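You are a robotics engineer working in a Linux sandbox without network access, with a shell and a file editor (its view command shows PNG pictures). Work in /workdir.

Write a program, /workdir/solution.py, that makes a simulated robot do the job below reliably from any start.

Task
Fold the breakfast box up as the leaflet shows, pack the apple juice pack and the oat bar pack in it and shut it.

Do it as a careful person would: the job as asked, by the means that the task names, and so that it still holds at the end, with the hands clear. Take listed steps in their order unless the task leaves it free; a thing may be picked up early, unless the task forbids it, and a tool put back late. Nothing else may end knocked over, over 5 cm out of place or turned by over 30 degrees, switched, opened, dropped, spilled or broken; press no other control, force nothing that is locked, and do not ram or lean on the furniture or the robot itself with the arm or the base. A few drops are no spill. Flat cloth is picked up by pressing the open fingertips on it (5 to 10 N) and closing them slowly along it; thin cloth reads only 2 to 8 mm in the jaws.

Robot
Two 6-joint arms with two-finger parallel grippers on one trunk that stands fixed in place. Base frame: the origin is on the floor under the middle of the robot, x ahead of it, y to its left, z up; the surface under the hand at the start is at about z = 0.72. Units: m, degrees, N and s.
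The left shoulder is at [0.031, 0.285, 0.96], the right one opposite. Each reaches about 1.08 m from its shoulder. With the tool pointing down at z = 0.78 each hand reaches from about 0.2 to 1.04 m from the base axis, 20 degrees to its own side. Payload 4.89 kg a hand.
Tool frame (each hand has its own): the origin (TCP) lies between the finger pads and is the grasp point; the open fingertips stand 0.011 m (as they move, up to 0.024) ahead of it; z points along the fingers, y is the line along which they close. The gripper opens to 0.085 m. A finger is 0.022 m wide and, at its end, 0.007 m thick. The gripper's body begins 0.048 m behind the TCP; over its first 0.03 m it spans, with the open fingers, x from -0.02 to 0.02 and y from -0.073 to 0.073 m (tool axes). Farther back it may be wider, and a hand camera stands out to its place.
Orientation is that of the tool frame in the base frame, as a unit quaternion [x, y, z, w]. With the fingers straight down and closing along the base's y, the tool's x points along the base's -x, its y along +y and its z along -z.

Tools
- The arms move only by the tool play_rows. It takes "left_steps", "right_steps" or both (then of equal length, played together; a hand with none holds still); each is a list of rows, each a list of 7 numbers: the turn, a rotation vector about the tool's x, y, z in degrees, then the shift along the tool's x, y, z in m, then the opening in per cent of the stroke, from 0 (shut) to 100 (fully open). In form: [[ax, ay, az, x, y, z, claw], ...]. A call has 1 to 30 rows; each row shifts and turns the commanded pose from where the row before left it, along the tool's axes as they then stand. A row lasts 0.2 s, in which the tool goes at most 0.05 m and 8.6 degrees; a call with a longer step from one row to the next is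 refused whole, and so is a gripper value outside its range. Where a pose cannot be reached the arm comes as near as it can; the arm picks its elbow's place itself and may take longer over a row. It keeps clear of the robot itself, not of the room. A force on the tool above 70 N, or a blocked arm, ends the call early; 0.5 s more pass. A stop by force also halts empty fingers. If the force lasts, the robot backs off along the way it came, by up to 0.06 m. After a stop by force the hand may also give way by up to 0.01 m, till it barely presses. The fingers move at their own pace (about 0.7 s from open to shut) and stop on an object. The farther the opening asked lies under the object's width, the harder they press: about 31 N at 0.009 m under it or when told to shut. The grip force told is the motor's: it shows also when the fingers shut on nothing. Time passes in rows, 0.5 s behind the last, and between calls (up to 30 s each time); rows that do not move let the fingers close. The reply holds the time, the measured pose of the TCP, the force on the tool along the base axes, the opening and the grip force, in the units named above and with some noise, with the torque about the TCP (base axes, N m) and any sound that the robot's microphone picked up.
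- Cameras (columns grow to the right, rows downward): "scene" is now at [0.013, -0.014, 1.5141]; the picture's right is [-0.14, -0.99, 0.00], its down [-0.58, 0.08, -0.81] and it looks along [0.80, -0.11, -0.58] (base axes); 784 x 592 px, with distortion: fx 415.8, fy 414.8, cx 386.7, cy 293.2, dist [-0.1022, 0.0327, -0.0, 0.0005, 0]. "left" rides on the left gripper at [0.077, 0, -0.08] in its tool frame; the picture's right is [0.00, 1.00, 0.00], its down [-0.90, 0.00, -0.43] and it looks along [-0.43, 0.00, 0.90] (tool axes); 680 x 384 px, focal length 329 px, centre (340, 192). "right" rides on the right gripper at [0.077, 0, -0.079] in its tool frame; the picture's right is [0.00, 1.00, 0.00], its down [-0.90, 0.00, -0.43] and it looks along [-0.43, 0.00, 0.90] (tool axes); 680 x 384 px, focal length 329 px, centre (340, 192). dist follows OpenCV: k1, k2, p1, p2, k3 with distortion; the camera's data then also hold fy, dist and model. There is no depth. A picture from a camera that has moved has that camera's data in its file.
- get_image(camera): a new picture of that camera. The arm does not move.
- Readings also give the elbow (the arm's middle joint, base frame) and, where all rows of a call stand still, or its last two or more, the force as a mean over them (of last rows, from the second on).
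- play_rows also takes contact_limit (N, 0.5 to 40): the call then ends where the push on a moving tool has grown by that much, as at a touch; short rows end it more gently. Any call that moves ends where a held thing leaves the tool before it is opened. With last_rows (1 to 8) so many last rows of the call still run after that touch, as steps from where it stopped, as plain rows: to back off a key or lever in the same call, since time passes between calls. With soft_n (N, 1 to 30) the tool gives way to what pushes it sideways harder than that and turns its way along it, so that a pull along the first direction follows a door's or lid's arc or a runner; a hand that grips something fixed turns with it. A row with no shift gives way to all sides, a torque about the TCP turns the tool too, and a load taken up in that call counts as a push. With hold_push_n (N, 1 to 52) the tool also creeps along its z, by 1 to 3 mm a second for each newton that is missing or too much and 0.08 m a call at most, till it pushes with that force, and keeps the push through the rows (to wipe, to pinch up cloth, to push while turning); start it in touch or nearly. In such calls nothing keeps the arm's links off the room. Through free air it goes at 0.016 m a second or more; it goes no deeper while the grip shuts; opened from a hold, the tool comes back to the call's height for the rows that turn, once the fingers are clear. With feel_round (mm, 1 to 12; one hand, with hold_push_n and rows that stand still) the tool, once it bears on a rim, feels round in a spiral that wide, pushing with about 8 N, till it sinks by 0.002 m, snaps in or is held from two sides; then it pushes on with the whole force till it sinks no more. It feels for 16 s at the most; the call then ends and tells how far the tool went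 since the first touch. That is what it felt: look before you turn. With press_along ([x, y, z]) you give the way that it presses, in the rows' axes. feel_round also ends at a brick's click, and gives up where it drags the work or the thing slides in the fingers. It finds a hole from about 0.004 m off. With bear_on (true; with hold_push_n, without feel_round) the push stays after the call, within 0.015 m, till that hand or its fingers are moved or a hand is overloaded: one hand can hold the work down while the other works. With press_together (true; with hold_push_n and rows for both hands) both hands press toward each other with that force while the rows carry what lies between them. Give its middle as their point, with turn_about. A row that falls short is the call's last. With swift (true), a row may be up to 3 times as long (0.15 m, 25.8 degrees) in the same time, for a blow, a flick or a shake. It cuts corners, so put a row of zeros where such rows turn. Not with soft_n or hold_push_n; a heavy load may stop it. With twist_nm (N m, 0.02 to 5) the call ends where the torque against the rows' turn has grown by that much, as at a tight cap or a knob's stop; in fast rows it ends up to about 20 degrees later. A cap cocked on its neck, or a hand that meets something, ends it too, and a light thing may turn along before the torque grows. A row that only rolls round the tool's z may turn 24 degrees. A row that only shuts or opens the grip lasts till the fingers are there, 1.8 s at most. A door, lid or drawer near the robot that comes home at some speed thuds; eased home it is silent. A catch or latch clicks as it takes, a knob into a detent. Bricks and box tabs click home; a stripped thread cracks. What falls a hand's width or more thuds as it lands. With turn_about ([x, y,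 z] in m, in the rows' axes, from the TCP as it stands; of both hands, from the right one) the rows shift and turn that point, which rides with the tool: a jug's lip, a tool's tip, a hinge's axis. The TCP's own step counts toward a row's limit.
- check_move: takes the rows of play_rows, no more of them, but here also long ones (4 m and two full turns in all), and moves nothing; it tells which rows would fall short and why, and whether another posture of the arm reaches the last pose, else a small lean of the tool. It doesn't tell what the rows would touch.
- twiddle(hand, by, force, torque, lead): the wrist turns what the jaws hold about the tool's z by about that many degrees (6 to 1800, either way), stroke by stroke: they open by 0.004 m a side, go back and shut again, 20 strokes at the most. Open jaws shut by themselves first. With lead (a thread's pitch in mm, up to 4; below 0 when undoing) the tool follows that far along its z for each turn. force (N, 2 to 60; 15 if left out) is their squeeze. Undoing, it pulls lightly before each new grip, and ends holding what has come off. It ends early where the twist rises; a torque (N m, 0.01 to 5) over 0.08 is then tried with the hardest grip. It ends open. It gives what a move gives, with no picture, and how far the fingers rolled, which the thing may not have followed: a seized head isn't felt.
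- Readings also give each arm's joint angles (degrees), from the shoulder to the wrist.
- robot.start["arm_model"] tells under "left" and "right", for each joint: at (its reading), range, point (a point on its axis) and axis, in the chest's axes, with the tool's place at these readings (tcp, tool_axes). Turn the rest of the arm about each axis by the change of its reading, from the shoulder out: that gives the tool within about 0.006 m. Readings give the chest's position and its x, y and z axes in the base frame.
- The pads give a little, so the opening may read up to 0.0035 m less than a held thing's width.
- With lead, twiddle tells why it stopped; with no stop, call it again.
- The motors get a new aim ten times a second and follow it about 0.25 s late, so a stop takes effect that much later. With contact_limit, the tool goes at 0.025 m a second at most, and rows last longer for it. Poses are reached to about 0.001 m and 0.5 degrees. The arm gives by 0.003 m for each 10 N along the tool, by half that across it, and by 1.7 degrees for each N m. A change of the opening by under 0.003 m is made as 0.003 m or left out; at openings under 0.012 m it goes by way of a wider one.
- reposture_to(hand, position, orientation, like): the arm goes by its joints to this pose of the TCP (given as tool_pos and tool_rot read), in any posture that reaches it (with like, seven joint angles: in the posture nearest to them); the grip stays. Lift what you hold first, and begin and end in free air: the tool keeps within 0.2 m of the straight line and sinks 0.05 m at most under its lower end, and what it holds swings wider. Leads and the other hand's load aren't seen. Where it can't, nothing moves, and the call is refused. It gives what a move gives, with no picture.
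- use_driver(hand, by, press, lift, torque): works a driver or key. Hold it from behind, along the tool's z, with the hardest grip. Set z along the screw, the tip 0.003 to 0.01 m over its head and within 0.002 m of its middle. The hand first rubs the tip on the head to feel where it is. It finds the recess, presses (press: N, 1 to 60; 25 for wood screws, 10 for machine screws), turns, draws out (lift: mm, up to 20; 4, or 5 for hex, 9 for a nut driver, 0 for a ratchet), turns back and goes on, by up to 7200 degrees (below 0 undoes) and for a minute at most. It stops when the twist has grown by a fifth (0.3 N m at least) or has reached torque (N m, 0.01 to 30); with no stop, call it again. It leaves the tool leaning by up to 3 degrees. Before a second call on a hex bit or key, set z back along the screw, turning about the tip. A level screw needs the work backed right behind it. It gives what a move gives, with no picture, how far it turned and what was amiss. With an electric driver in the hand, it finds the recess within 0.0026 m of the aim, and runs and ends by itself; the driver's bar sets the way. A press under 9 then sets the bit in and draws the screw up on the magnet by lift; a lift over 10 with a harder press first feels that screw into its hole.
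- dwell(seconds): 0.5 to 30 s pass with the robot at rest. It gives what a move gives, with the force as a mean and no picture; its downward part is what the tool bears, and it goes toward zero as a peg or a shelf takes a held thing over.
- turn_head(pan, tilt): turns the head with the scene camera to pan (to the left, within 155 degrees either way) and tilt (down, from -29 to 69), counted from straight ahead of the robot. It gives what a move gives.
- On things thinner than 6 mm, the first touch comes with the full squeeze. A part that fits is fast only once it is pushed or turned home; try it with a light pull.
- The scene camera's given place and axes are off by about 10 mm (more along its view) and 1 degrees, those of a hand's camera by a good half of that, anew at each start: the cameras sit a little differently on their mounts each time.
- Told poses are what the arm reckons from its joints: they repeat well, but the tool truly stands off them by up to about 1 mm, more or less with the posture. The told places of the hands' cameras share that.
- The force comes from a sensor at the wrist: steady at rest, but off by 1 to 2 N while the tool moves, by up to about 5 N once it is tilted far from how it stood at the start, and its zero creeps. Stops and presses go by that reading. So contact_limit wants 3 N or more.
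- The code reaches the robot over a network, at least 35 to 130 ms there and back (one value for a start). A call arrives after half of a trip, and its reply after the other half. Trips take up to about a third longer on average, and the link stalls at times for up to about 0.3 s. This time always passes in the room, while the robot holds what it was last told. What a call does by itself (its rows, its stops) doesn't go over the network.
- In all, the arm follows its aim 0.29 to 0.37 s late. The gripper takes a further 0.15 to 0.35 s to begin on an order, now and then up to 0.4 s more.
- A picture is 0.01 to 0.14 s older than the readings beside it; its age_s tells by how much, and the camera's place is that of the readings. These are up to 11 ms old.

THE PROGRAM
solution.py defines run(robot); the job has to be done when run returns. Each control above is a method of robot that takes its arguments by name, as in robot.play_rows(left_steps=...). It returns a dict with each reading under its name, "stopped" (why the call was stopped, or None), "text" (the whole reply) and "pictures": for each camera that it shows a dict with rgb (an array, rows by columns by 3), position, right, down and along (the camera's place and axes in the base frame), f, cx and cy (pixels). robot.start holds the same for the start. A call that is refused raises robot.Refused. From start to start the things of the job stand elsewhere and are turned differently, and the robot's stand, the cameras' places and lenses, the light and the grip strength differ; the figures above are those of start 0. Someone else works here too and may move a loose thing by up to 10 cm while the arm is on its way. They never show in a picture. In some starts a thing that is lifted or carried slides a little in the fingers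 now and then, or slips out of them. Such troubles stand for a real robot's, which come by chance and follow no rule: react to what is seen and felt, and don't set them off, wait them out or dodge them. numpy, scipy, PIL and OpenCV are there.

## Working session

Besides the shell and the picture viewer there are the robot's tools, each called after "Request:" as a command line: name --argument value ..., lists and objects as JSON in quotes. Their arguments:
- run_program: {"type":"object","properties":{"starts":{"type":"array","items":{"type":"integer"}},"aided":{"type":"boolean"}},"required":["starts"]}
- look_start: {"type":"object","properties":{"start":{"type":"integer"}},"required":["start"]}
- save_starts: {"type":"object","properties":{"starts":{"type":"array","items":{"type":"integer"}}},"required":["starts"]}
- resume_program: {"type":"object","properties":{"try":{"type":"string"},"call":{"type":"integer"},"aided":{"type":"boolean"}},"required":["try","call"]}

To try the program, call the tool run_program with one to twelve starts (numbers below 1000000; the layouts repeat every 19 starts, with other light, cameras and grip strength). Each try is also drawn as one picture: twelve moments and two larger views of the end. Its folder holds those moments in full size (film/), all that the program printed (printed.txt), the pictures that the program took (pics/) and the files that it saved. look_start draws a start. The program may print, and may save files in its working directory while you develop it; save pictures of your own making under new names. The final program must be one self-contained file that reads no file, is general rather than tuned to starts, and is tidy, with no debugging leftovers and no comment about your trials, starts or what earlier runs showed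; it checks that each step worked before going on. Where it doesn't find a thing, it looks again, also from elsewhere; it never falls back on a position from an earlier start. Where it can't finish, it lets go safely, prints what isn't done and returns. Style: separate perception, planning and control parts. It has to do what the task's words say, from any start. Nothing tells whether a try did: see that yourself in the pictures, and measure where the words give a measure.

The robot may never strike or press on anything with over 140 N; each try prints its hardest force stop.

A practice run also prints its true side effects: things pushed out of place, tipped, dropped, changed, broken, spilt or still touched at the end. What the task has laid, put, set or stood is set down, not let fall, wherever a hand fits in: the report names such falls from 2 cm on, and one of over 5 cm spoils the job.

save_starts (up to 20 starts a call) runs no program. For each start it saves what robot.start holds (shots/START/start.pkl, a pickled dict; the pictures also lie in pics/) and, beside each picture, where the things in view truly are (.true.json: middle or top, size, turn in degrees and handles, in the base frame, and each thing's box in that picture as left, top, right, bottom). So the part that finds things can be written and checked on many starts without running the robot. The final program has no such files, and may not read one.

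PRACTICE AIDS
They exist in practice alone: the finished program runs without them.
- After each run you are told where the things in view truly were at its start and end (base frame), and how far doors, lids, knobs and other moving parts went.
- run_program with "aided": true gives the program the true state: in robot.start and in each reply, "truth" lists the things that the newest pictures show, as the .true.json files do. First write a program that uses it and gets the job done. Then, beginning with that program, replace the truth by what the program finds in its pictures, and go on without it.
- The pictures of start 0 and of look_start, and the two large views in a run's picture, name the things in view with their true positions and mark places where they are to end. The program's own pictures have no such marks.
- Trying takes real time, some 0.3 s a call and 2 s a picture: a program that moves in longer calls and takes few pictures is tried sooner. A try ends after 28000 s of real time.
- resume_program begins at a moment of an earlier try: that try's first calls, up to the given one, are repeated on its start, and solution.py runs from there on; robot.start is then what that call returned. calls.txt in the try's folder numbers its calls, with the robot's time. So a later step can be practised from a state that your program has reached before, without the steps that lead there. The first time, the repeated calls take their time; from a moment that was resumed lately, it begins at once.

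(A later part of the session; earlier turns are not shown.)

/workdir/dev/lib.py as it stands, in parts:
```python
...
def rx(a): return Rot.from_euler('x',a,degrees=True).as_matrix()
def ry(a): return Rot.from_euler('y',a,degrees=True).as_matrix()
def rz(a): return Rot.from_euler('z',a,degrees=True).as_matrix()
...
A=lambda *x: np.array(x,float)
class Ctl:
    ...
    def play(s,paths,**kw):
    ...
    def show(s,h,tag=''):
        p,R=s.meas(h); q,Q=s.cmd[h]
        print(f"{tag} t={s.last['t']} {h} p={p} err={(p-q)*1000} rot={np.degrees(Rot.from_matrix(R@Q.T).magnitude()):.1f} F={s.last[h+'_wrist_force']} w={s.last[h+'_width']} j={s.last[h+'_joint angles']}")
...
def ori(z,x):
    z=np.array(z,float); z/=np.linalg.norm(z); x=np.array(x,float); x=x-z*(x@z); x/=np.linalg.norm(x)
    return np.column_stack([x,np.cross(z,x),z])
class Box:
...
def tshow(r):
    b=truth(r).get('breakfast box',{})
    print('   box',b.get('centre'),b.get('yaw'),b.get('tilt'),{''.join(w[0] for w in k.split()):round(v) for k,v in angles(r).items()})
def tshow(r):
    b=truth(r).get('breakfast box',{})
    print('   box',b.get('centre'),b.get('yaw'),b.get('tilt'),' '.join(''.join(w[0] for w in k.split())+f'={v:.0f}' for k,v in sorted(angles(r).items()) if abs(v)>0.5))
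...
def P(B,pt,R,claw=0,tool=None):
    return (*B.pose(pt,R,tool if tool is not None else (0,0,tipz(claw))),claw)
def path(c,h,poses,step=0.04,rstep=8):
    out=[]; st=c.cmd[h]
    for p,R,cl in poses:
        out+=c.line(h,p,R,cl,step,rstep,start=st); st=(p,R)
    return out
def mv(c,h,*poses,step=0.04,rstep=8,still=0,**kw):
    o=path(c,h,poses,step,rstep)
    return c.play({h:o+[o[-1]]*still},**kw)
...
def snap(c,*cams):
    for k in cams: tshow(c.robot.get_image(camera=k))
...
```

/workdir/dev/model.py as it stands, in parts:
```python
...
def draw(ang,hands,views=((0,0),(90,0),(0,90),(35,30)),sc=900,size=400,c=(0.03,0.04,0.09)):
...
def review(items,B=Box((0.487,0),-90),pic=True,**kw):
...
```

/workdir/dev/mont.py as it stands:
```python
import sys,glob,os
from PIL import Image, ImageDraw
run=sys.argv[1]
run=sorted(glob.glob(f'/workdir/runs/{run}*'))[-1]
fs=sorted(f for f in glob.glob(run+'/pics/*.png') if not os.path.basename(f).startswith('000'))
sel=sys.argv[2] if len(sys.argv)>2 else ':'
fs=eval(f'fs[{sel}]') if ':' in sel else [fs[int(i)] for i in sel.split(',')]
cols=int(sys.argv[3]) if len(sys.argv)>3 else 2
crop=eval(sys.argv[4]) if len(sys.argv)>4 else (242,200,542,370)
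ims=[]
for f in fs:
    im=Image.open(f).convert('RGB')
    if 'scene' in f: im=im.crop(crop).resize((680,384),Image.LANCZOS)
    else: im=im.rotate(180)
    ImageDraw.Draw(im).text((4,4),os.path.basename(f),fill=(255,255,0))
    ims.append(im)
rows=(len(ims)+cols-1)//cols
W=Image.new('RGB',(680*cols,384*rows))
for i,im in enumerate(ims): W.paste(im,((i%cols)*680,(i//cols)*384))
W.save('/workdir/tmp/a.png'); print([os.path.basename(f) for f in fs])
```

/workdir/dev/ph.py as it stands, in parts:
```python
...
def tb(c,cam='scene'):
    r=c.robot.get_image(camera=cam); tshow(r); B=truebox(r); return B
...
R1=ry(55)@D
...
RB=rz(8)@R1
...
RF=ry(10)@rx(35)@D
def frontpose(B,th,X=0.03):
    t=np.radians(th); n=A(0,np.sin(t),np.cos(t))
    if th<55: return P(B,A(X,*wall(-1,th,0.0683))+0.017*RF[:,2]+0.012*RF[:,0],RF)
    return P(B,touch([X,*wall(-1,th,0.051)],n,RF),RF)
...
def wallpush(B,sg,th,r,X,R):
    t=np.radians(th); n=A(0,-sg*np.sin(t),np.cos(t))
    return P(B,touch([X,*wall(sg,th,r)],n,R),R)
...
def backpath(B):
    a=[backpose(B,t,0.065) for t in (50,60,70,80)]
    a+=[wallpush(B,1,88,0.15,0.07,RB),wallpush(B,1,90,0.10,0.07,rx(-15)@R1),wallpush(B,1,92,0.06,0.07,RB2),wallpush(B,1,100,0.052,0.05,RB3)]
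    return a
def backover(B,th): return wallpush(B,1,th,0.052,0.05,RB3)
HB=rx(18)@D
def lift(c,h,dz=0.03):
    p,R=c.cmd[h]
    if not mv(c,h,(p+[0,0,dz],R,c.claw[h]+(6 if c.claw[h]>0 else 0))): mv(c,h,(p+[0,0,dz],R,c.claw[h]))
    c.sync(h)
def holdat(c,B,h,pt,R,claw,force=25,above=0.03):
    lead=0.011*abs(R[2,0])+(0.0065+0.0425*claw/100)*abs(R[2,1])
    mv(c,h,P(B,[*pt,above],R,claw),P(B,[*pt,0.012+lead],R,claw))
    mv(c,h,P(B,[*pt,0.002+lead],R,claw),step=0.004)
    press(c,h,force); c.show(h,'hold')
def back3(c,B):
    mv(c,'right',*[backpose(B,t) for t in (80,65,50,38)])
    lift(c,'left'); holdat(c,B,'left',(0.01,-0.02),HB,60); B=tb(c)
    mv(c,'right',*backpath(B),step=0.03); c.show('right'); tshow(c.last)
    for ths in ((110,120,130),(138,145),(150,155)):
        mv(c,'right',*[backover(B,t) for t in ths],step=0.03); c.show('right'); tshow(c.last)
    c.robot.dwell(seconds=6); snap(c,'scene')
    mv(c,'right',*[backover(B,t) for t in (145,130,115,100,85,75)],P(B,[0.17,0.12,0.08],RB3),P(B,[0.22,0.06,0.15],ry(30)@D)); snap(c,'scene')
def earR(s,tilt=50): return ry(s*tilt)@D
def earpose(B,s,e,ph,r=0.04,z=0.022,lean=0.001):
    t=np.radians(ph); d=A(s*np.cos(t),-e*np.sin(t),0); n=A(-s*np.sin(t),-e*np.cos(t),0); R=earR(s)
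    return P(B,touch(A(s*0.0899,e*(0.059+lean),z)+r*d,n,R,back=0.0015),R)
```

View /workdir/tmp/a.png

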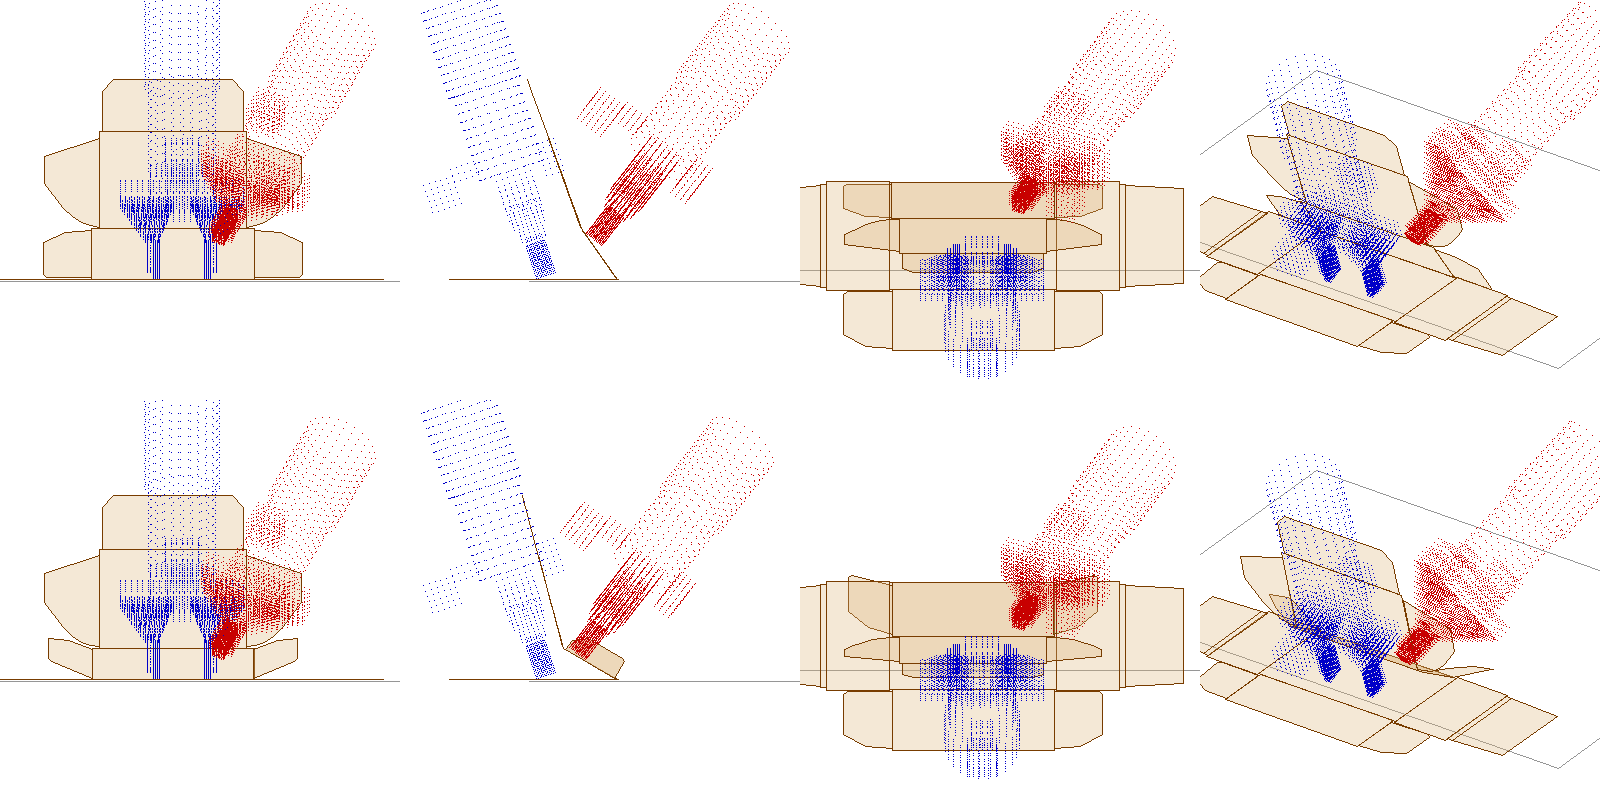

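```bash
cd /workdir && python3 - <<'E'
s=open('dev/ph.py').read()
s=s.replace("wallpush(B,1,90,0.10,0.07,rx(-15)@R1)","wallpush(B,1,90,0.11,0.07,rx(-22)@RB)").replace("HB=rx(18)@D","HB=rx(24)@D")
s+='''
def front3(c,B):
    lift(c,'left')
    H=rx(3)@ry(-22)@D
    p,R,_=frontpose(B,0)
    c.play({'left':path(c,'left',[P(B,[-0.025,0.03,0.04],H,0)]),'right':path(c,'right',[P(B,[0.22,-0.05,0.15],ry(30)@D),P(B,[0.06,-0.15,0.06],RF),(p-0.04*R[:,2]+0.005*R[:,0],R,0),(p+0.005*R[:,0],R,0)])})
    holdat(c,B,'left',(-0.025,0.03),H,0); B=tb(c)
    for ths in (range(0,91,10),(100,110,118,125,130,135),(140,145,150,155),(160,)):
        mv(c,'right',*[frontpose(B,t) for t in ths],step=0.03); c.show('right'); tshow(c.last)
    c.robot.dwell(seconds=6); snap(c,'scene')
    mv(c,'right',*[frontpose(B,t) for t in (145,130,115,100,85,70)],P(B,[0.06,-0.13,0.09],RF),P(B,[0.18,-0.11,0.09],earR(1))); snap(c,'scene')
def ears(c,B,s,top=146):
    h='right' if s>0 else 'left'; o='left' if s>0 else 'right'
    for e in (-1,1):
        p,R,_=earpose(B,s,e,-25)
        mv(c,h,P(B,[s*0.19,e*0.09,0.06],R),(p,R,0))
        mv(c,h,*[earpose(B,s,e,t) for t in (-10,5,20,35,50,65,80,95,110,122,134,top)],step=0.03); c.show(h); tshow(c.last)
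        c.robot.dwell(seconds=6); snap(c,'scene')
        mv(c,h,*[earpose(B,s,e,t) for t in (130,110,90,70)],P(B,[s*0.17,e*0.03,0.05],R)); snap(c,'scene')
'''
open('dev/ph.py','w').write(s)
E
cat > solution.py <<'E'
import sys,os,time,pickle
sys.path.insert(0,'/workdir/dev')
from ph import *
def run(robot):
    c=Ctl(robot)
    B=tb(c)
    back3(c,B); B=tb(c)
    front3(c,B); B=tb(c)
    lift(c,'left'); holdat(c,B,'left',(-0.02,0),D,60); B=tb(c)
    ears(c,B,1)
E
```

```text
(no output)
```

Request:
resume_program --try "018_start17" --call 19 --aided true

```text
start 17: the program ran to its end; ended at 126 s after 48 calls; force stops 0; side effects: togo is still touched; picture: runs/025_start17/film.png
truly, at the start (base frame, m): breakfast box middle [0.597, 0.054, 0.721], turned -90.0 degrees; apple juice pack middle [0.688, 0.334, 0.736], turned 81.0 degrees; breakfast box inside top [0.601, 0.054, 0.723], turned -90.0 degrees; oat bar pack middle [0.837, -0.156, 0.729], turned 22.0 degrees; green hopper middle [0.64, 0.515, 0.767], turned -83.0 degrees; breakfast box right inner wall middle [0.596, -0.149, 0.721], turned to 0.0 degrees (shut 90.0, open 0.0); breakfast box right wall top middle [0.596, -0.112, 0.721], turned to 0.0 degrees (shut 90.0, open 0.0); hopper lid middle [0.535, 0.5, 0.733], turned -80.0 degrees; breakfast box left inner wall middle [0.598, 0.257, 0.721], turned to 0.0 degrees (shut 90.0, open 0.0); breakfast box right outer wall middle [0.596, -0.074, 0.721], turned to -0.0 degrees (shut 90.0, open 0.0); chute middle [0.63, 0.62, 0.762], turned -85.0 degrees; breakfast box left wall top middle [0.598, 0.22, 0.721], turned to 0.0 degrees (shut 90.0, open 0.0); breakfast box right back ear middle [0.688, -0.063, 0.721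], turned to 0.0 degrees (shut 90.0, open 0.0); breakfast box right front ear middle [0.504, -0.062, 0.721], turned to -0.0 degrees (shut 90.0, open 0.0); paddle wheel middle [0.531, 0.603, 0.738], turned 8.0 degrees; breakfast box left outer wall middle [0.598, 0.182, 0.721], turned to -0.0 degrees (shut 90.0, open 0.0)
truly, at the end (base frame, m): breakfast box middle [0.487, -0.002, 0.721], turned -90.0 degrees; breakfast box inside top [0.491, -0.002, 0.723], turned -90.0 degrees; oat bar pack middle [0.837, -0.156, 0.729], turned 22.0 degrees; breakfast box right wall top middle [0.488, -0.168, 0.722], turned to 0.1 degrees (shut 90.0, open 0.0); breakfast box front wall middle [0.424, -0.003, 0.755], turned to 82.8 degrees (shut 90.0, open 0.0); breakfast box back wall middle [0.555, -0.002, 0.755], turned to 75.2 degrees (shut 90.0, open 0.0); breakfast box right inner wall middle [0.489, -0.205, 0.722], turned to -0.0 degrees (shut 90.0, open 0.0); breakfast box right outer wall middle [0.488, -0.13, 0.721], turned to -0.0 degrees (shut 90.0, open 0.0); breakfast box right back ear middle [0.53, -0.096, 0.76], turned to 81.6 degrees (shut 90.0, open 0.0); breakfast box right front ear middle [0.451, -0.095, 0.758], turned to 84.5 degrees (shut 90.0, open 0.0); breakfast box left outer wall middle [0.486, 0.126, 0.721], turned to 0.0 degrees (shut 90.0, open 0.0); breakfast box left back ear middle [0.555, 0.114, 0.753], turned to -2.8 degrees (shut 90.0, open 0.0); breakfast box left front ear middle [0.416, 0.113, 0.753], turned to -15.7 degrees (shut 90.0, open 0.0); breakfast box right lid wing middle [0.597, -0.109, 0.836], turned to 0.0 degrees (shut 90.0, open 0.0); breakfast box lid middle [0.596, -0.001, 0.836], turned to -19.3 degrees (shut 90.0, open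 0.0); breakfast box left wall top middle [0.486, 0.164, 0.722], turned to 0.1 degrees (shut 90.0, open 0.0)
truly, parts that move: breakfast box right inner wall turns from 90 (shut) to 0 (open) degrees: 0 at the start, 0 to 0 on the way, -0 at the end; breakfast box right wall top turns from 90 (shut) to 0 (open) degrees: 0 at the start, 0 to 0.1 on the way, 0.1 at the end; breakfast box left inner wall turns from 90 (shut) to 0 (open) degrees: 0 at the start, 0 to 0 on the way, -0 at the end; breakfast box right outer wall turns from 90 (shut) to 0 (open) degrees: -0 at the start, -0 to -0 on the way, -0 at the end; breakfast box left wall top turns from 90 (shut) to 0 (open) degrees: 0 at the start, 0 to 0.1 on the way, 0.1 at the end; breakfast box right back ear turns from 90 (shut) to 0 (open) degrees: 0 at the start, -15.8 to 139.8 on the way, 81.6 at the end; breakfast box right front ear turns from 90 (shut) to 0 (open) degrees: -0 at the start, -15.7 to 144.4 on the way, 84.5 at the end; breakfast box left outer wall turns from 90 (shut) to 0 (open) degrees: -0 at the start, -0 to -0 on the way, 0 at the end
 6.0] w=0.0
   box [0.485, -0.002, 0.721] -90.0 0 bw=137 lbe=-4 l=-31 rbe=-4
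 t=47.5 r p=[ 0.5193 -0.0614  0.7714] e=[ 4.3 -0.9  5. ] r=0.3 F=[11.7, 1.9, 13.8] w=0.0
   box [0.485, -0.002, 0.721] -90.0 0 bw=141 lbe=-12 l=-38 rbe=-12
   box [0.485, -0.002, 0.721] -90.0 0 bw=142 lbe=-16 l=-41 rbe=-16
   box [0.485, -0.002, 0.721] -90.0 0 bw=78 lbe=-3 l=-19 rbe=-3
   box [0.485, -0.002, 0.721] -90.0 0 bw=78 lbe=-3 l=-19 rbe=-3
hold t=68.7 l p=[0.514  0.0317 0.7454] e=[0. 0. 0.] r=0.0 F=[-5.6, 1.6, 24.2] w=0.0
   box [0.485, -0.002, 0.721] -90.0 0 bw=78 lbe=-3 l=-19 rbe=-3
 t=71.6 r p=[ 0.4009 -0.036   0.7914] e=[-1.  -0.6 -0.2] r=0.4 F=[-3.2, 0.5, 0.8] w=0.0
   box [0.487, -0.002, 0.721] -90.0 0 bw=76 fw=87 lbe=-3 l=-19 rbe=-3
 t=73.5 r p=[ 0.4446 -0.0357  0.7808] e=[-0.8 -0.3  1.1] r=0.1 F=[-2.2, -1.2, 2.7] w=0.0
   box [0.487, -0.002, 0.721] -90.0 0 bw=76 fw=132 lbe=-3 l=-19 rbe=-3
 t=75.0 r p=[ 0.4541 -0.0356  0.7706] e=[-2.7 -0.2  4.5] r=0.3 F=[-7.0, 0.2, 12.6] w=0.0
   box [0.487, -0.002, 0.721] -90.0 0 bw=76 fw=145 lbe=-3 lfe=-20 l=-19 rbe=-3
 t=76.0 r p=[ 0.4556 -0.0356  0.7685] e=[-2.9 -0.2  5.4] r=0.1 F=[-8.9, -3.3, 15.1] w=0.0
   box [0.487, -0.002, 0.721] -90.0 0 bw=76 fw=148 lbe=-3 lfe=-28 l=-19 rbe=-3
   box [0.487, -0.002, 0.721] -90.0 0 bw=76 fw=148 lbe=-3 lfe=-34 l=-19 rbe=-3
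   box [0.487, -0.002, 0.721] -90.0 0 bw=76 fw=87 lbe=-3 lfe=-16 l=-19 rbe=-3 rfe=-16
   box [0.487, -0.002, 0.721] -90.0 0 bw=76 fw=87 lbe=-3 lfe=-16 l=-19 rbe=-3 rfe=-16
hold t=92.6 l p=[0.4876 0.0175 0.7427] e=[0. 0. 0.] r=0.0 F=[-4.9, 0.9, 23.2] w=0.0525
   box [0.487, -0.002, 0.721] -90.0 0 bw=76 fw=87 lbe=-3 lfe=-16 l=-19 rbe=-3 rfe=-16
  SHORT ["right hand out of reach, approached as far as the arm can: row 3 (row 3: the arm would meet the robot's body; short by 0.003 m and 8.0 degrees)"]
 t=97.6 r p=[ 0.4602 -0.0848  0.7571] e=[ 0.1 -0.7 -0.1] r=0.1 F=[2.9, 1.8, 2.9] w=0.0
   box [0.487, -0.002, 0.721] -90.0 0 bw=76 fw=86 lbe=-3 lfe=-16 l=-19 rbe=-3 rfe=144
   box [0.487, -0.002, 0.721] -90.0 0 bw=76 fw=85 lbe=-3 lfe=-16 l=-19 rbe=-3 rfe=144
   box [0.487, -0.002, 0.721] -90.0 0 bw=76 fw=83 lbe=-3 lfe=-16 l=-19 rbe=-3 rfe=84
 t=115.4 r p=[ 0.514  -0.0842  0.757 ] e=[ 0.1 -0.1 -0.2] r=0.2 F=[0.8, 0.9, 2.9] w=0.0
   box [0.487, -0.002, 0.721] -90.0 0 bw=78 fw=83 lbe=-3 lfe=-16 l=-19 rbe=140 rfe=84
   box [0.487, -0.002, 0.721] -90.0 0 bw=77 fw=83 lbe=-3 lfe=-16 l=-19 rbe=139 rfe=84
   box [0.487, -0.002, 0.721] -90.0 0 bw=75 fw=83 lbe=-3 lfe=-16 l=-19 rbe=82 rfe=84
```

```bash
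cd /workdir && head -16 runs/025_start17/printed.txt; python3 dev/mont.py 025 : 3 "(232,180,552,360)"; cat runs/025_start17/calls.txt | tail -50 | tr '\n' ';'
```

```text
   box [0.487, -0.002, 0.724] -90.0 3 bw=83 l=9
hold t=38.2 l p=[ 0.4588 -0.0127  0.7451] e=[0. 0. 0.] r=0.0 F=[-3.0, 1.7, 24.7] w=0.052
   box [0.486, -0.001, 0.721] -89.0 0 bw=36 l=1
 t=43.1 r p=[ 0.5612 -0.0611  0.7917] e=[ 0.2 -1.4  0.2] r=0.1 F=[4.1, -0.7, 0.8] w=0.0
   box [0.487, -0.001, 0.722] -89.0 0 bw=99 l=1
 t=44.4 r p=[ 0.533  -0.0612  0.7839] e=[ 2.2 -1.   1.5] r=0.5 F=[10.1, 2.2, 2.3] w=0.0
   box [0.486, -0.001, 0.722] -89.0 1 bw=126 l=-12
 t=46.4 r p=[ 0.5223 -0.0616  0.7747] e=[ 2.9 -1.2  2.5] r=0.1 F=[10.2, 0.9, 6.0] w=0.0
   box [0.485, -0.002, 0.721] -90.0 0 bw=137 lbe=-4 l=-31 rbe=-4
 t=47.5 r p=[ 0.5193 -0.0614  0.7714] e=[ 4.3 -0.9  5. ] r=0.3 F=[11.7, 1.9, 13.8] w=0.0
   box [0.485, -0.002, 0.721] -90.0 0 bw=141 lbe=-12 l=-38 rbe=-12
   box [0.485, -0.002, 0.721] -90.0 0 bw=142 lbe=-16 l=-41 rbe=-16
   box [0.485, -0.002, 0.721] -90.0 0 bw=78 lbe=-3 l=-19 rbe=-3
   box [0.485, -0.002, 0.721] -90.0 0 bw=78 lbe=-3 l=-19 rbe=-3
hold t=68.7 l p=[0.514  0.0317 0.7454] e=[0. 0. 0.] r=0.0 F=[-5.6, 1.6, 24.2] w=0.0
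   box [0.485, -0.002, 0.721] -90.0 0 bw=78 lbe=-3 l=-19 rbe=-3
['026_scene.png', '033_scene.png', '041_scene.png', '043_scene.png', '044_scene.png', '051_scene.png', '059_scene.png', '061_scene.png', '062_scene.png', '068_scene.png', '073_scene.png', '075_scene.png', '081_scene.png', '083_scene.png']
18 26.4 s get_image;19 28.0 s play_rows;20 28.1 s get_image;21 30.6 s play_rows;22 32.1 s play_rows;23 35.4 s play_rows;24 36.7 s play_rows;25 38.2 s play_rows;26 38.4 s get_image;27 43.1 s play_rows;28 44.4 s play_rows;29 46.4 s play_rows;30 47.5 s play_rows;31 54.1 s dwell;32 54.2 s get_image;33 58.8 s play_rows;34 59.0 s get_image;35 59.1 s get_image;36 60.6 s play_rows;37 64.8 s play_rows;38 65.9 s play_rows;39 67.2 s play_rows;40 68.7 s play_rows;41 68.9 s get_image;42 71.6 s play_rows;43 73.5 s play_rows;44 75.0 s play_rows;45 76.0 s play_rows;46 82.6 s dwell;47 82.7 s get_image;48 86.5 s play_rows;49 86.6 s get_image;50 86.7 s get_image;51 87.7 s play_rows;52 89.2 s play_rows;53 90.5 s play_rows;54 92.6 s play_rows;55 92.7 s get_image;56 94.1 s play_rows;57 97.6 s play_rows;58 104.2 s dwell;59 104.4 s get_image;60 108.3 s play_rows;61 108.4 s get_image;62 112.3 s play_rows;63 115.4 s play_rows;64 122.0 s dwell;65 122.2 s get_image;66 126.3 s play_rows;67 126.4 s get_image;
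```

View /workdir/tmp/a.png

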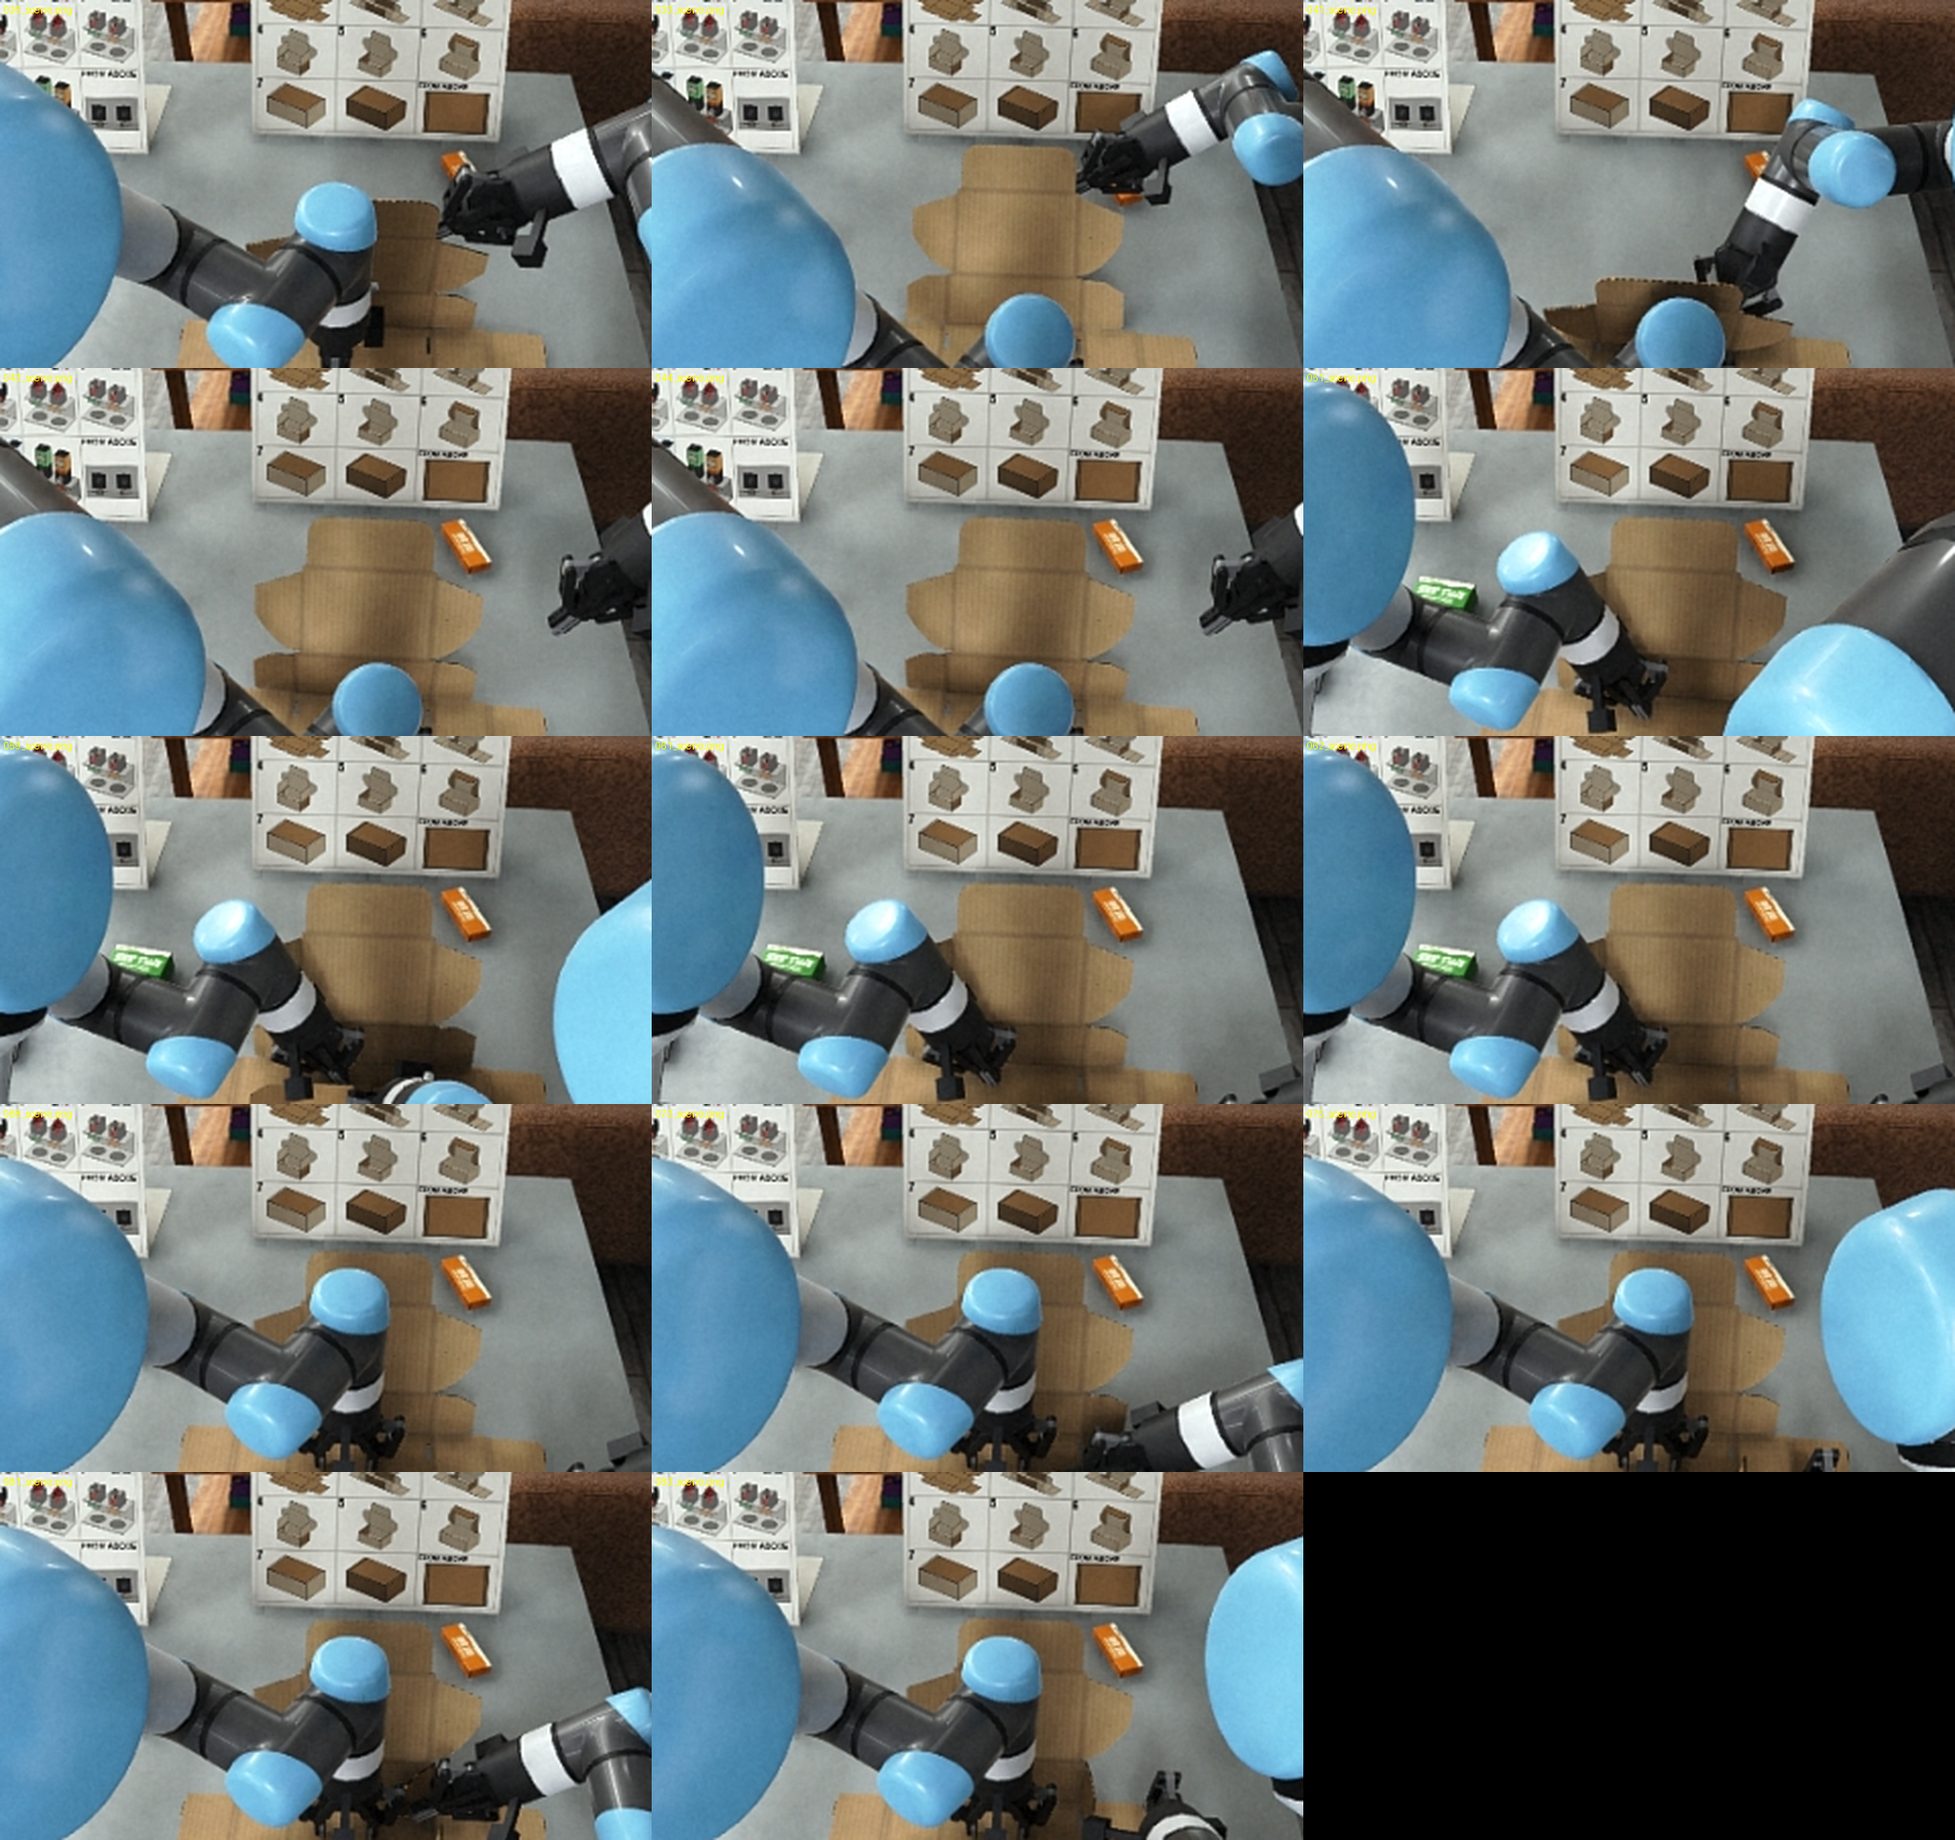

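```bash
cd /workdir && python3 - <<'E'
s=open('dev/ph.py').read()
s=s.replace("mv(c,h,P(B,[s*0.19,e*0.09,0.06],R),(p,R,0))","mv(c,h,P(B,[s*0.19,e*0.09,0.06],earR(s)),(p,R,0))").replace("P(B,[s*0.17,e*0.03,0.05],R))","P(B,[s*0.17,e*0.03,0.05],earR(s)))")
s+='''
def HS(s): return ry(-s*10)@ori([0,0,-1],[-s,0,0])
def dirn(a): return A(np.cos(np.radians(a)),np.sin(np.radians(a)))
def liftpose(B,s,al,r=0.128,Y=-0.055,skew=12):
    R=rz(-s*skew)@ry(s*55)@D; q=A(0.0932,0.0015)+r*dirn(al)-0.007*dirn(al+90)
    return P(B,[s*q[0],Y,q[1]],R)
def twopose(B,s,up,lo,Y=-0.005):
    v=up-lo; w=np.linalg.norm(v); tilt=np.degrees(np.arctan2(v[1],-v[0])); m=(up+lo)/2; claw=float(np.clip(w/0.085*100,0,100))
    return P(B,[s*m[0],Y,m[1]],ry(s*tilt)@D,claw)
def raisepose(B,s,al,w=0.072,Y=-0.005):
    up=A(0.0932,0.0015)+0.124*dirn(al)-0.004*dirn(al+90)
    return twopose(B,s,up,up-w*dirn(180-58),Y)
def rollpose(B,s,be,out=0.0945,r=0.048):
    h2=A(0.0932,0.0706)+0.0068*dirn(90+be/2); up=h2+r*dirn(90+be)-0.0015*dirn(180+be)
    if be<45: return twopose(B,s,up,up-0.072*dirn(180-58))
    lo=A(out,np.interp(be,[45,70,90,120,145],[0.05,0.045,0.042,0.036,0.0335]))
    if be>145: up[1]=lo[1]=max(up[1],0.028)
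    return twopose(B,s,up,lo)
def side(c,B,s):
    h='right' if s>0 else 'left'; R=rz(-s*12)@ry(s*55)@D
    mv(c,h,P(B,[s*0.27,-0.058,0.04],R),P(B,[s*0.258,-0.058,-0.012],R),P(B,[s*0.222,-0.055,-0.029],R))
    mv(c,h,*[liftpose(B,s,a) for a in (-5,5,15,25,35,45)],step=0.02); c.show(h); tshow(c.last)
    mv(c,h,liftpose(B,s,55,0.124,-0.005,0),step=0.02); snap(c,'scene')
    mv(c,h,*[raisepose(B,s,55+k,0.012*k) for k in (1,2,3,4,5,6)],still=2); c.show(h); tshow(c.last)
    for al in ((70,80),(90,)):
        mv(c,h,*[raisepose(B,s,a) for a in al],step=0.015); c.show(h); tshow(c.last)
    for bes in ((10,20,30,45),(52,60,68,76),(84,92,100,108),(114,120,126,132,138),(144,150,156,162)):
        mv(c,h,*[rollpose(B,s,b) for b in bes],step=0.01); c.show(h); tshow(c.last)
        if bes[0] in (52,114): snap(c,'scene',h)
'''
open('dev/ph.py','w').write(s)
E
cd dev && cat > t1.py <<'E'
from model import *
from ph import *
I=Box((0,0),0); I.o=A(0,0,0)
L=P(I,[-0.04,0,0.005],HS(1),40); g={'bw':87,'l':-20,'fw':87,'rfe':88,'rbe':88,'lfe':84,'lbe':84}
items=[(g,L,P(I,[0.222,-0.055,-0.029],rz(-12)@R1)),({**g,'row':45},L,liftpose(I,1,45)),({**g,'row':61},L,raisepose(I,1,61))]+[({**g,'row':90,'rwt':b/2,'riw':b/2},L,rollpose(I,1,b)) for b in (45,90,120,150,178)]
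review(items,pic=False)
ims=[draw(a,[l,r],views=((0,0),),c=(0.07,0,0.09),sc=1000) for a,l,r in items]
cv2.imwrite('/workdir/tmp/a.png',np.vstack([np.hstack(ims[:4]),np.hstack(ims[4:])]))
E
python3 t1.py | cut -c1-250
```

```text
{'bw': 87, 'l': -20, 'fw': 87, 'rfe': 88, 'rbe': 88, 'lfe': 84, 'lbe': 84} 
   L pad+/floor:0 pad-/floor:0 link+/l:2 palm/l:2 pad+/table:3 pad-/table:3 
   R fing+/riw:4 pad+/table:5 | hh 251
{'bw': 87, 'l': -20, 'fw': 87, 'rfe': 88, 'rbe': 88, 'lfe': 84, 'lbe': 84, 'row': 45} 
   L pad+/floor:0 pad-/floor:0 link+/l:2 palm/l:2 pad+/table:3 pad-/table:3 
   R fing+/riw:0 pad+/riw:0 pad-/riw:6 | hh 195
{'bw': 87, 'l': -20, 'fw': 87, 'rfe': 88, 'rbe': 88, 'lfe': 84, 'lbe': 84, 'row': 61} 
   L pad+/floor:0 pad-/floor:0 link+/l:2 palm/l:2 pad+/table:3 pad-/table:3 
   R fing+/riw:0 pad+/riw:0 | hh 158
{'bw': 87, 'l': -20, 'fw': 87, 'rfe': 88, 'rbe': 88, 'lfe': 84, 'lbe': 84, 'row': 90, 'rwt': 22.5, 'riw': 22.5} 
   L pad+/floor:0 pad-/floor:0 link+/l:2 palm/l:2 pad+/table:3 pad-/table:3 
   R pad+/riw:0 pad-/row:0 pad-/rfe:1 pad-/rbe:2 | hh 59
{'bw': 87, 'l': -20, 'fw': 87, 'rfe': 88, 'rbe': 88, 'lfe': 84, 'lbe': 84, 'row': 90, 'rwt': 45.0, 'riw': 45.0} 
   L pad+/floor:0 pad-/floor:0 link+/l:2 palm/l:2 pad+/table:3 pad-/table:3 
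   R pad+/riw:0 pad-/row:0 pad-/rfe:1 pad-/rbe:2 | hh 48
{'bw': 87, 'l': -20, 'fw': 87, 'rfe': 88, 'rbe': 88, 'lfe': 84, 'lbe': 84, 'row': 90, 'rwt': 60.0, 'riw': 60.0} 
   L pad+/floor:0 pad-/floor:0 link+/l:2 palm/l:2 pad+/table:3 pad-/table:3 
   R pad+/riw:0 pad-/row:0 pad-/rbe:1 pad-/rfe:1 | hh 37
{'bw': 87, 'l': -20, 'fw': 87, 'rfe': 88, 'rbe': 88, 'lfe': 84, 'lbe': 84, 'row': 90, 'rwt': 75.0, 'riw': 75.0} 
   L pad+/floor:0 pad-/floor:0 link+/l:2 palm/l:2 pad+/table:3 pad-/table:3 
   R pad+/riw:0 pad-/row:0 pad-/rbe:1 pad-/rfe:1 pad-/rwt:2 link-/rwt:3 link-/row:4 | hh 16
{'bw': 87, 'l': -20, 'fw': 87, 'rfe': 88, 'rbe': 88, 'lfe': 84, 'lbe': 84, 'row': 90, 'rwt': 89.0, 'riw': 89.0} 
   L pad+/floor:0 pad-/floor:0 link+/l:2 palm/l:2 pad+/table:3 pad-/table:3 
   R pad+/riw:0 pad-/row:0 link-/row:1 pad-/rbe:1 pad-/rfe:1 link-/rwt:2 link+/riw:3 link+/rwt:4 pad-/rwt:4 pad+/rwt:5 | hh 30
left 0.487 [24,33,117,154,81,-66] [24,33,117,154,81,-66] [24,33,117,154,81,-66] [24,33,117,154,81,-66] [24,33,117,154,81,-66] [24,33,117,154,81,-66] [24,33,117,154,81,-66] [24,33,117,154,81,-66]
left 0.6 [20,40,101,144,81,-70] [20,40,101,144,81,-70] [20,40,101,144,81,-70] [20,40,101,144,81,-70] [20,40,101,144,81,-70] [20,40,101,144,81,-70] [20,40,101,144,81,-70] [20,40,101,144,81,-70]
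right 0.487 [-27,46,149,175,38,-25] [-21,17,152,156,36,-15] [-15,26,136,139,35,-27] [-2,33,134,164,31,-3] [10,26,129,162,58,12] [17,26,124,155,74,18] [25,28,117,145,90,25] [24,28,118,145,90,24]
right 0.6 [-20,46,132,167,36,-13] [-15,27,134,156,35,-6] [-12,34,118,134,34,-21] [-1,39,116,153,31,-2] [8,34,111,151,58,10] [14,34,107,145,73,15] [20,36,100,137,90,20] [19,36,101,138,90,19]
```

View /workdir/tmp/a.png

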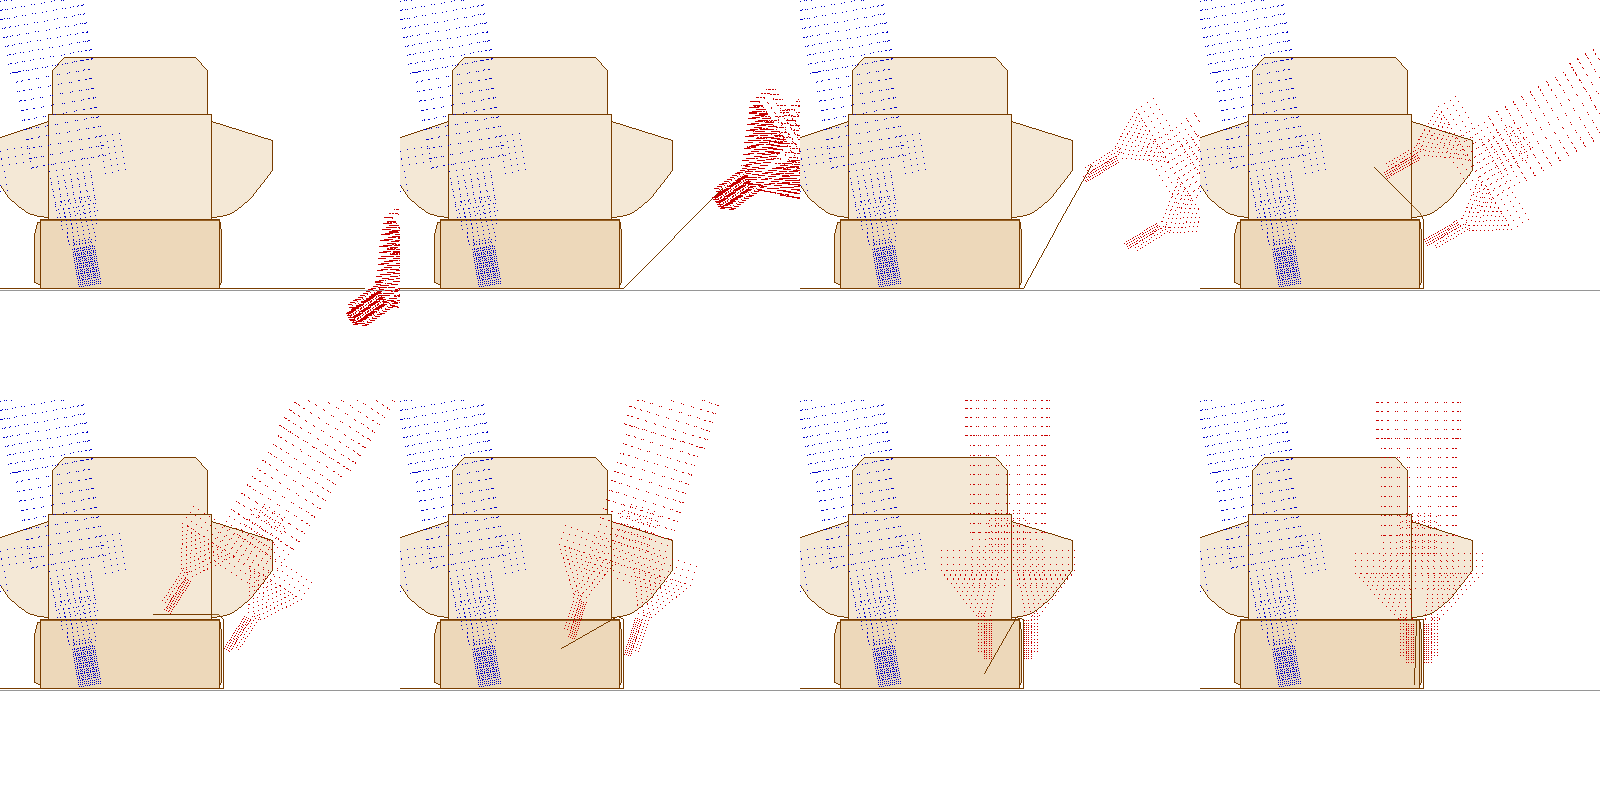

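```bash
cd /workdir && cat > solution.py <<'E'
import sys,os,time,pickle
sys.path.insert(0,'/workdir/dev')
from ph import *
def run(robot):
    c=Ctl(robot)
    c.robot.turn_head(pan=0,tilt=58)
    B=tb(c)
    mv(c,'right',P(B,[0.2,0.0,0.07],earR(1)))
    lift(c,'left',0.09); mv(c,'left',P(B,[-0.03,0,0.09],HS(1),40)); holdat(c,B,'left',(-0.04,-0.003),HS(1),40); B=tb(c)
    side(c,B,1)
    mv(c,'right',*[rollpose(B,1,b) for b in (167,172,177)],step=0.01,still=2); c.show('right'); snap(c,'scene','right')
    p,R=c.cmd['right']; mv(c,'right',(p,R,0),still=5); c.show('right'); print(c.last['text'][-300:]); snap(c,'scene')
    mv(c,'right',(p,R,30),still=5); mv(c,'right',(p+[0,0,0.09],R,30)); snap(c,'scene','right')
E
```

```text
(no output)
```

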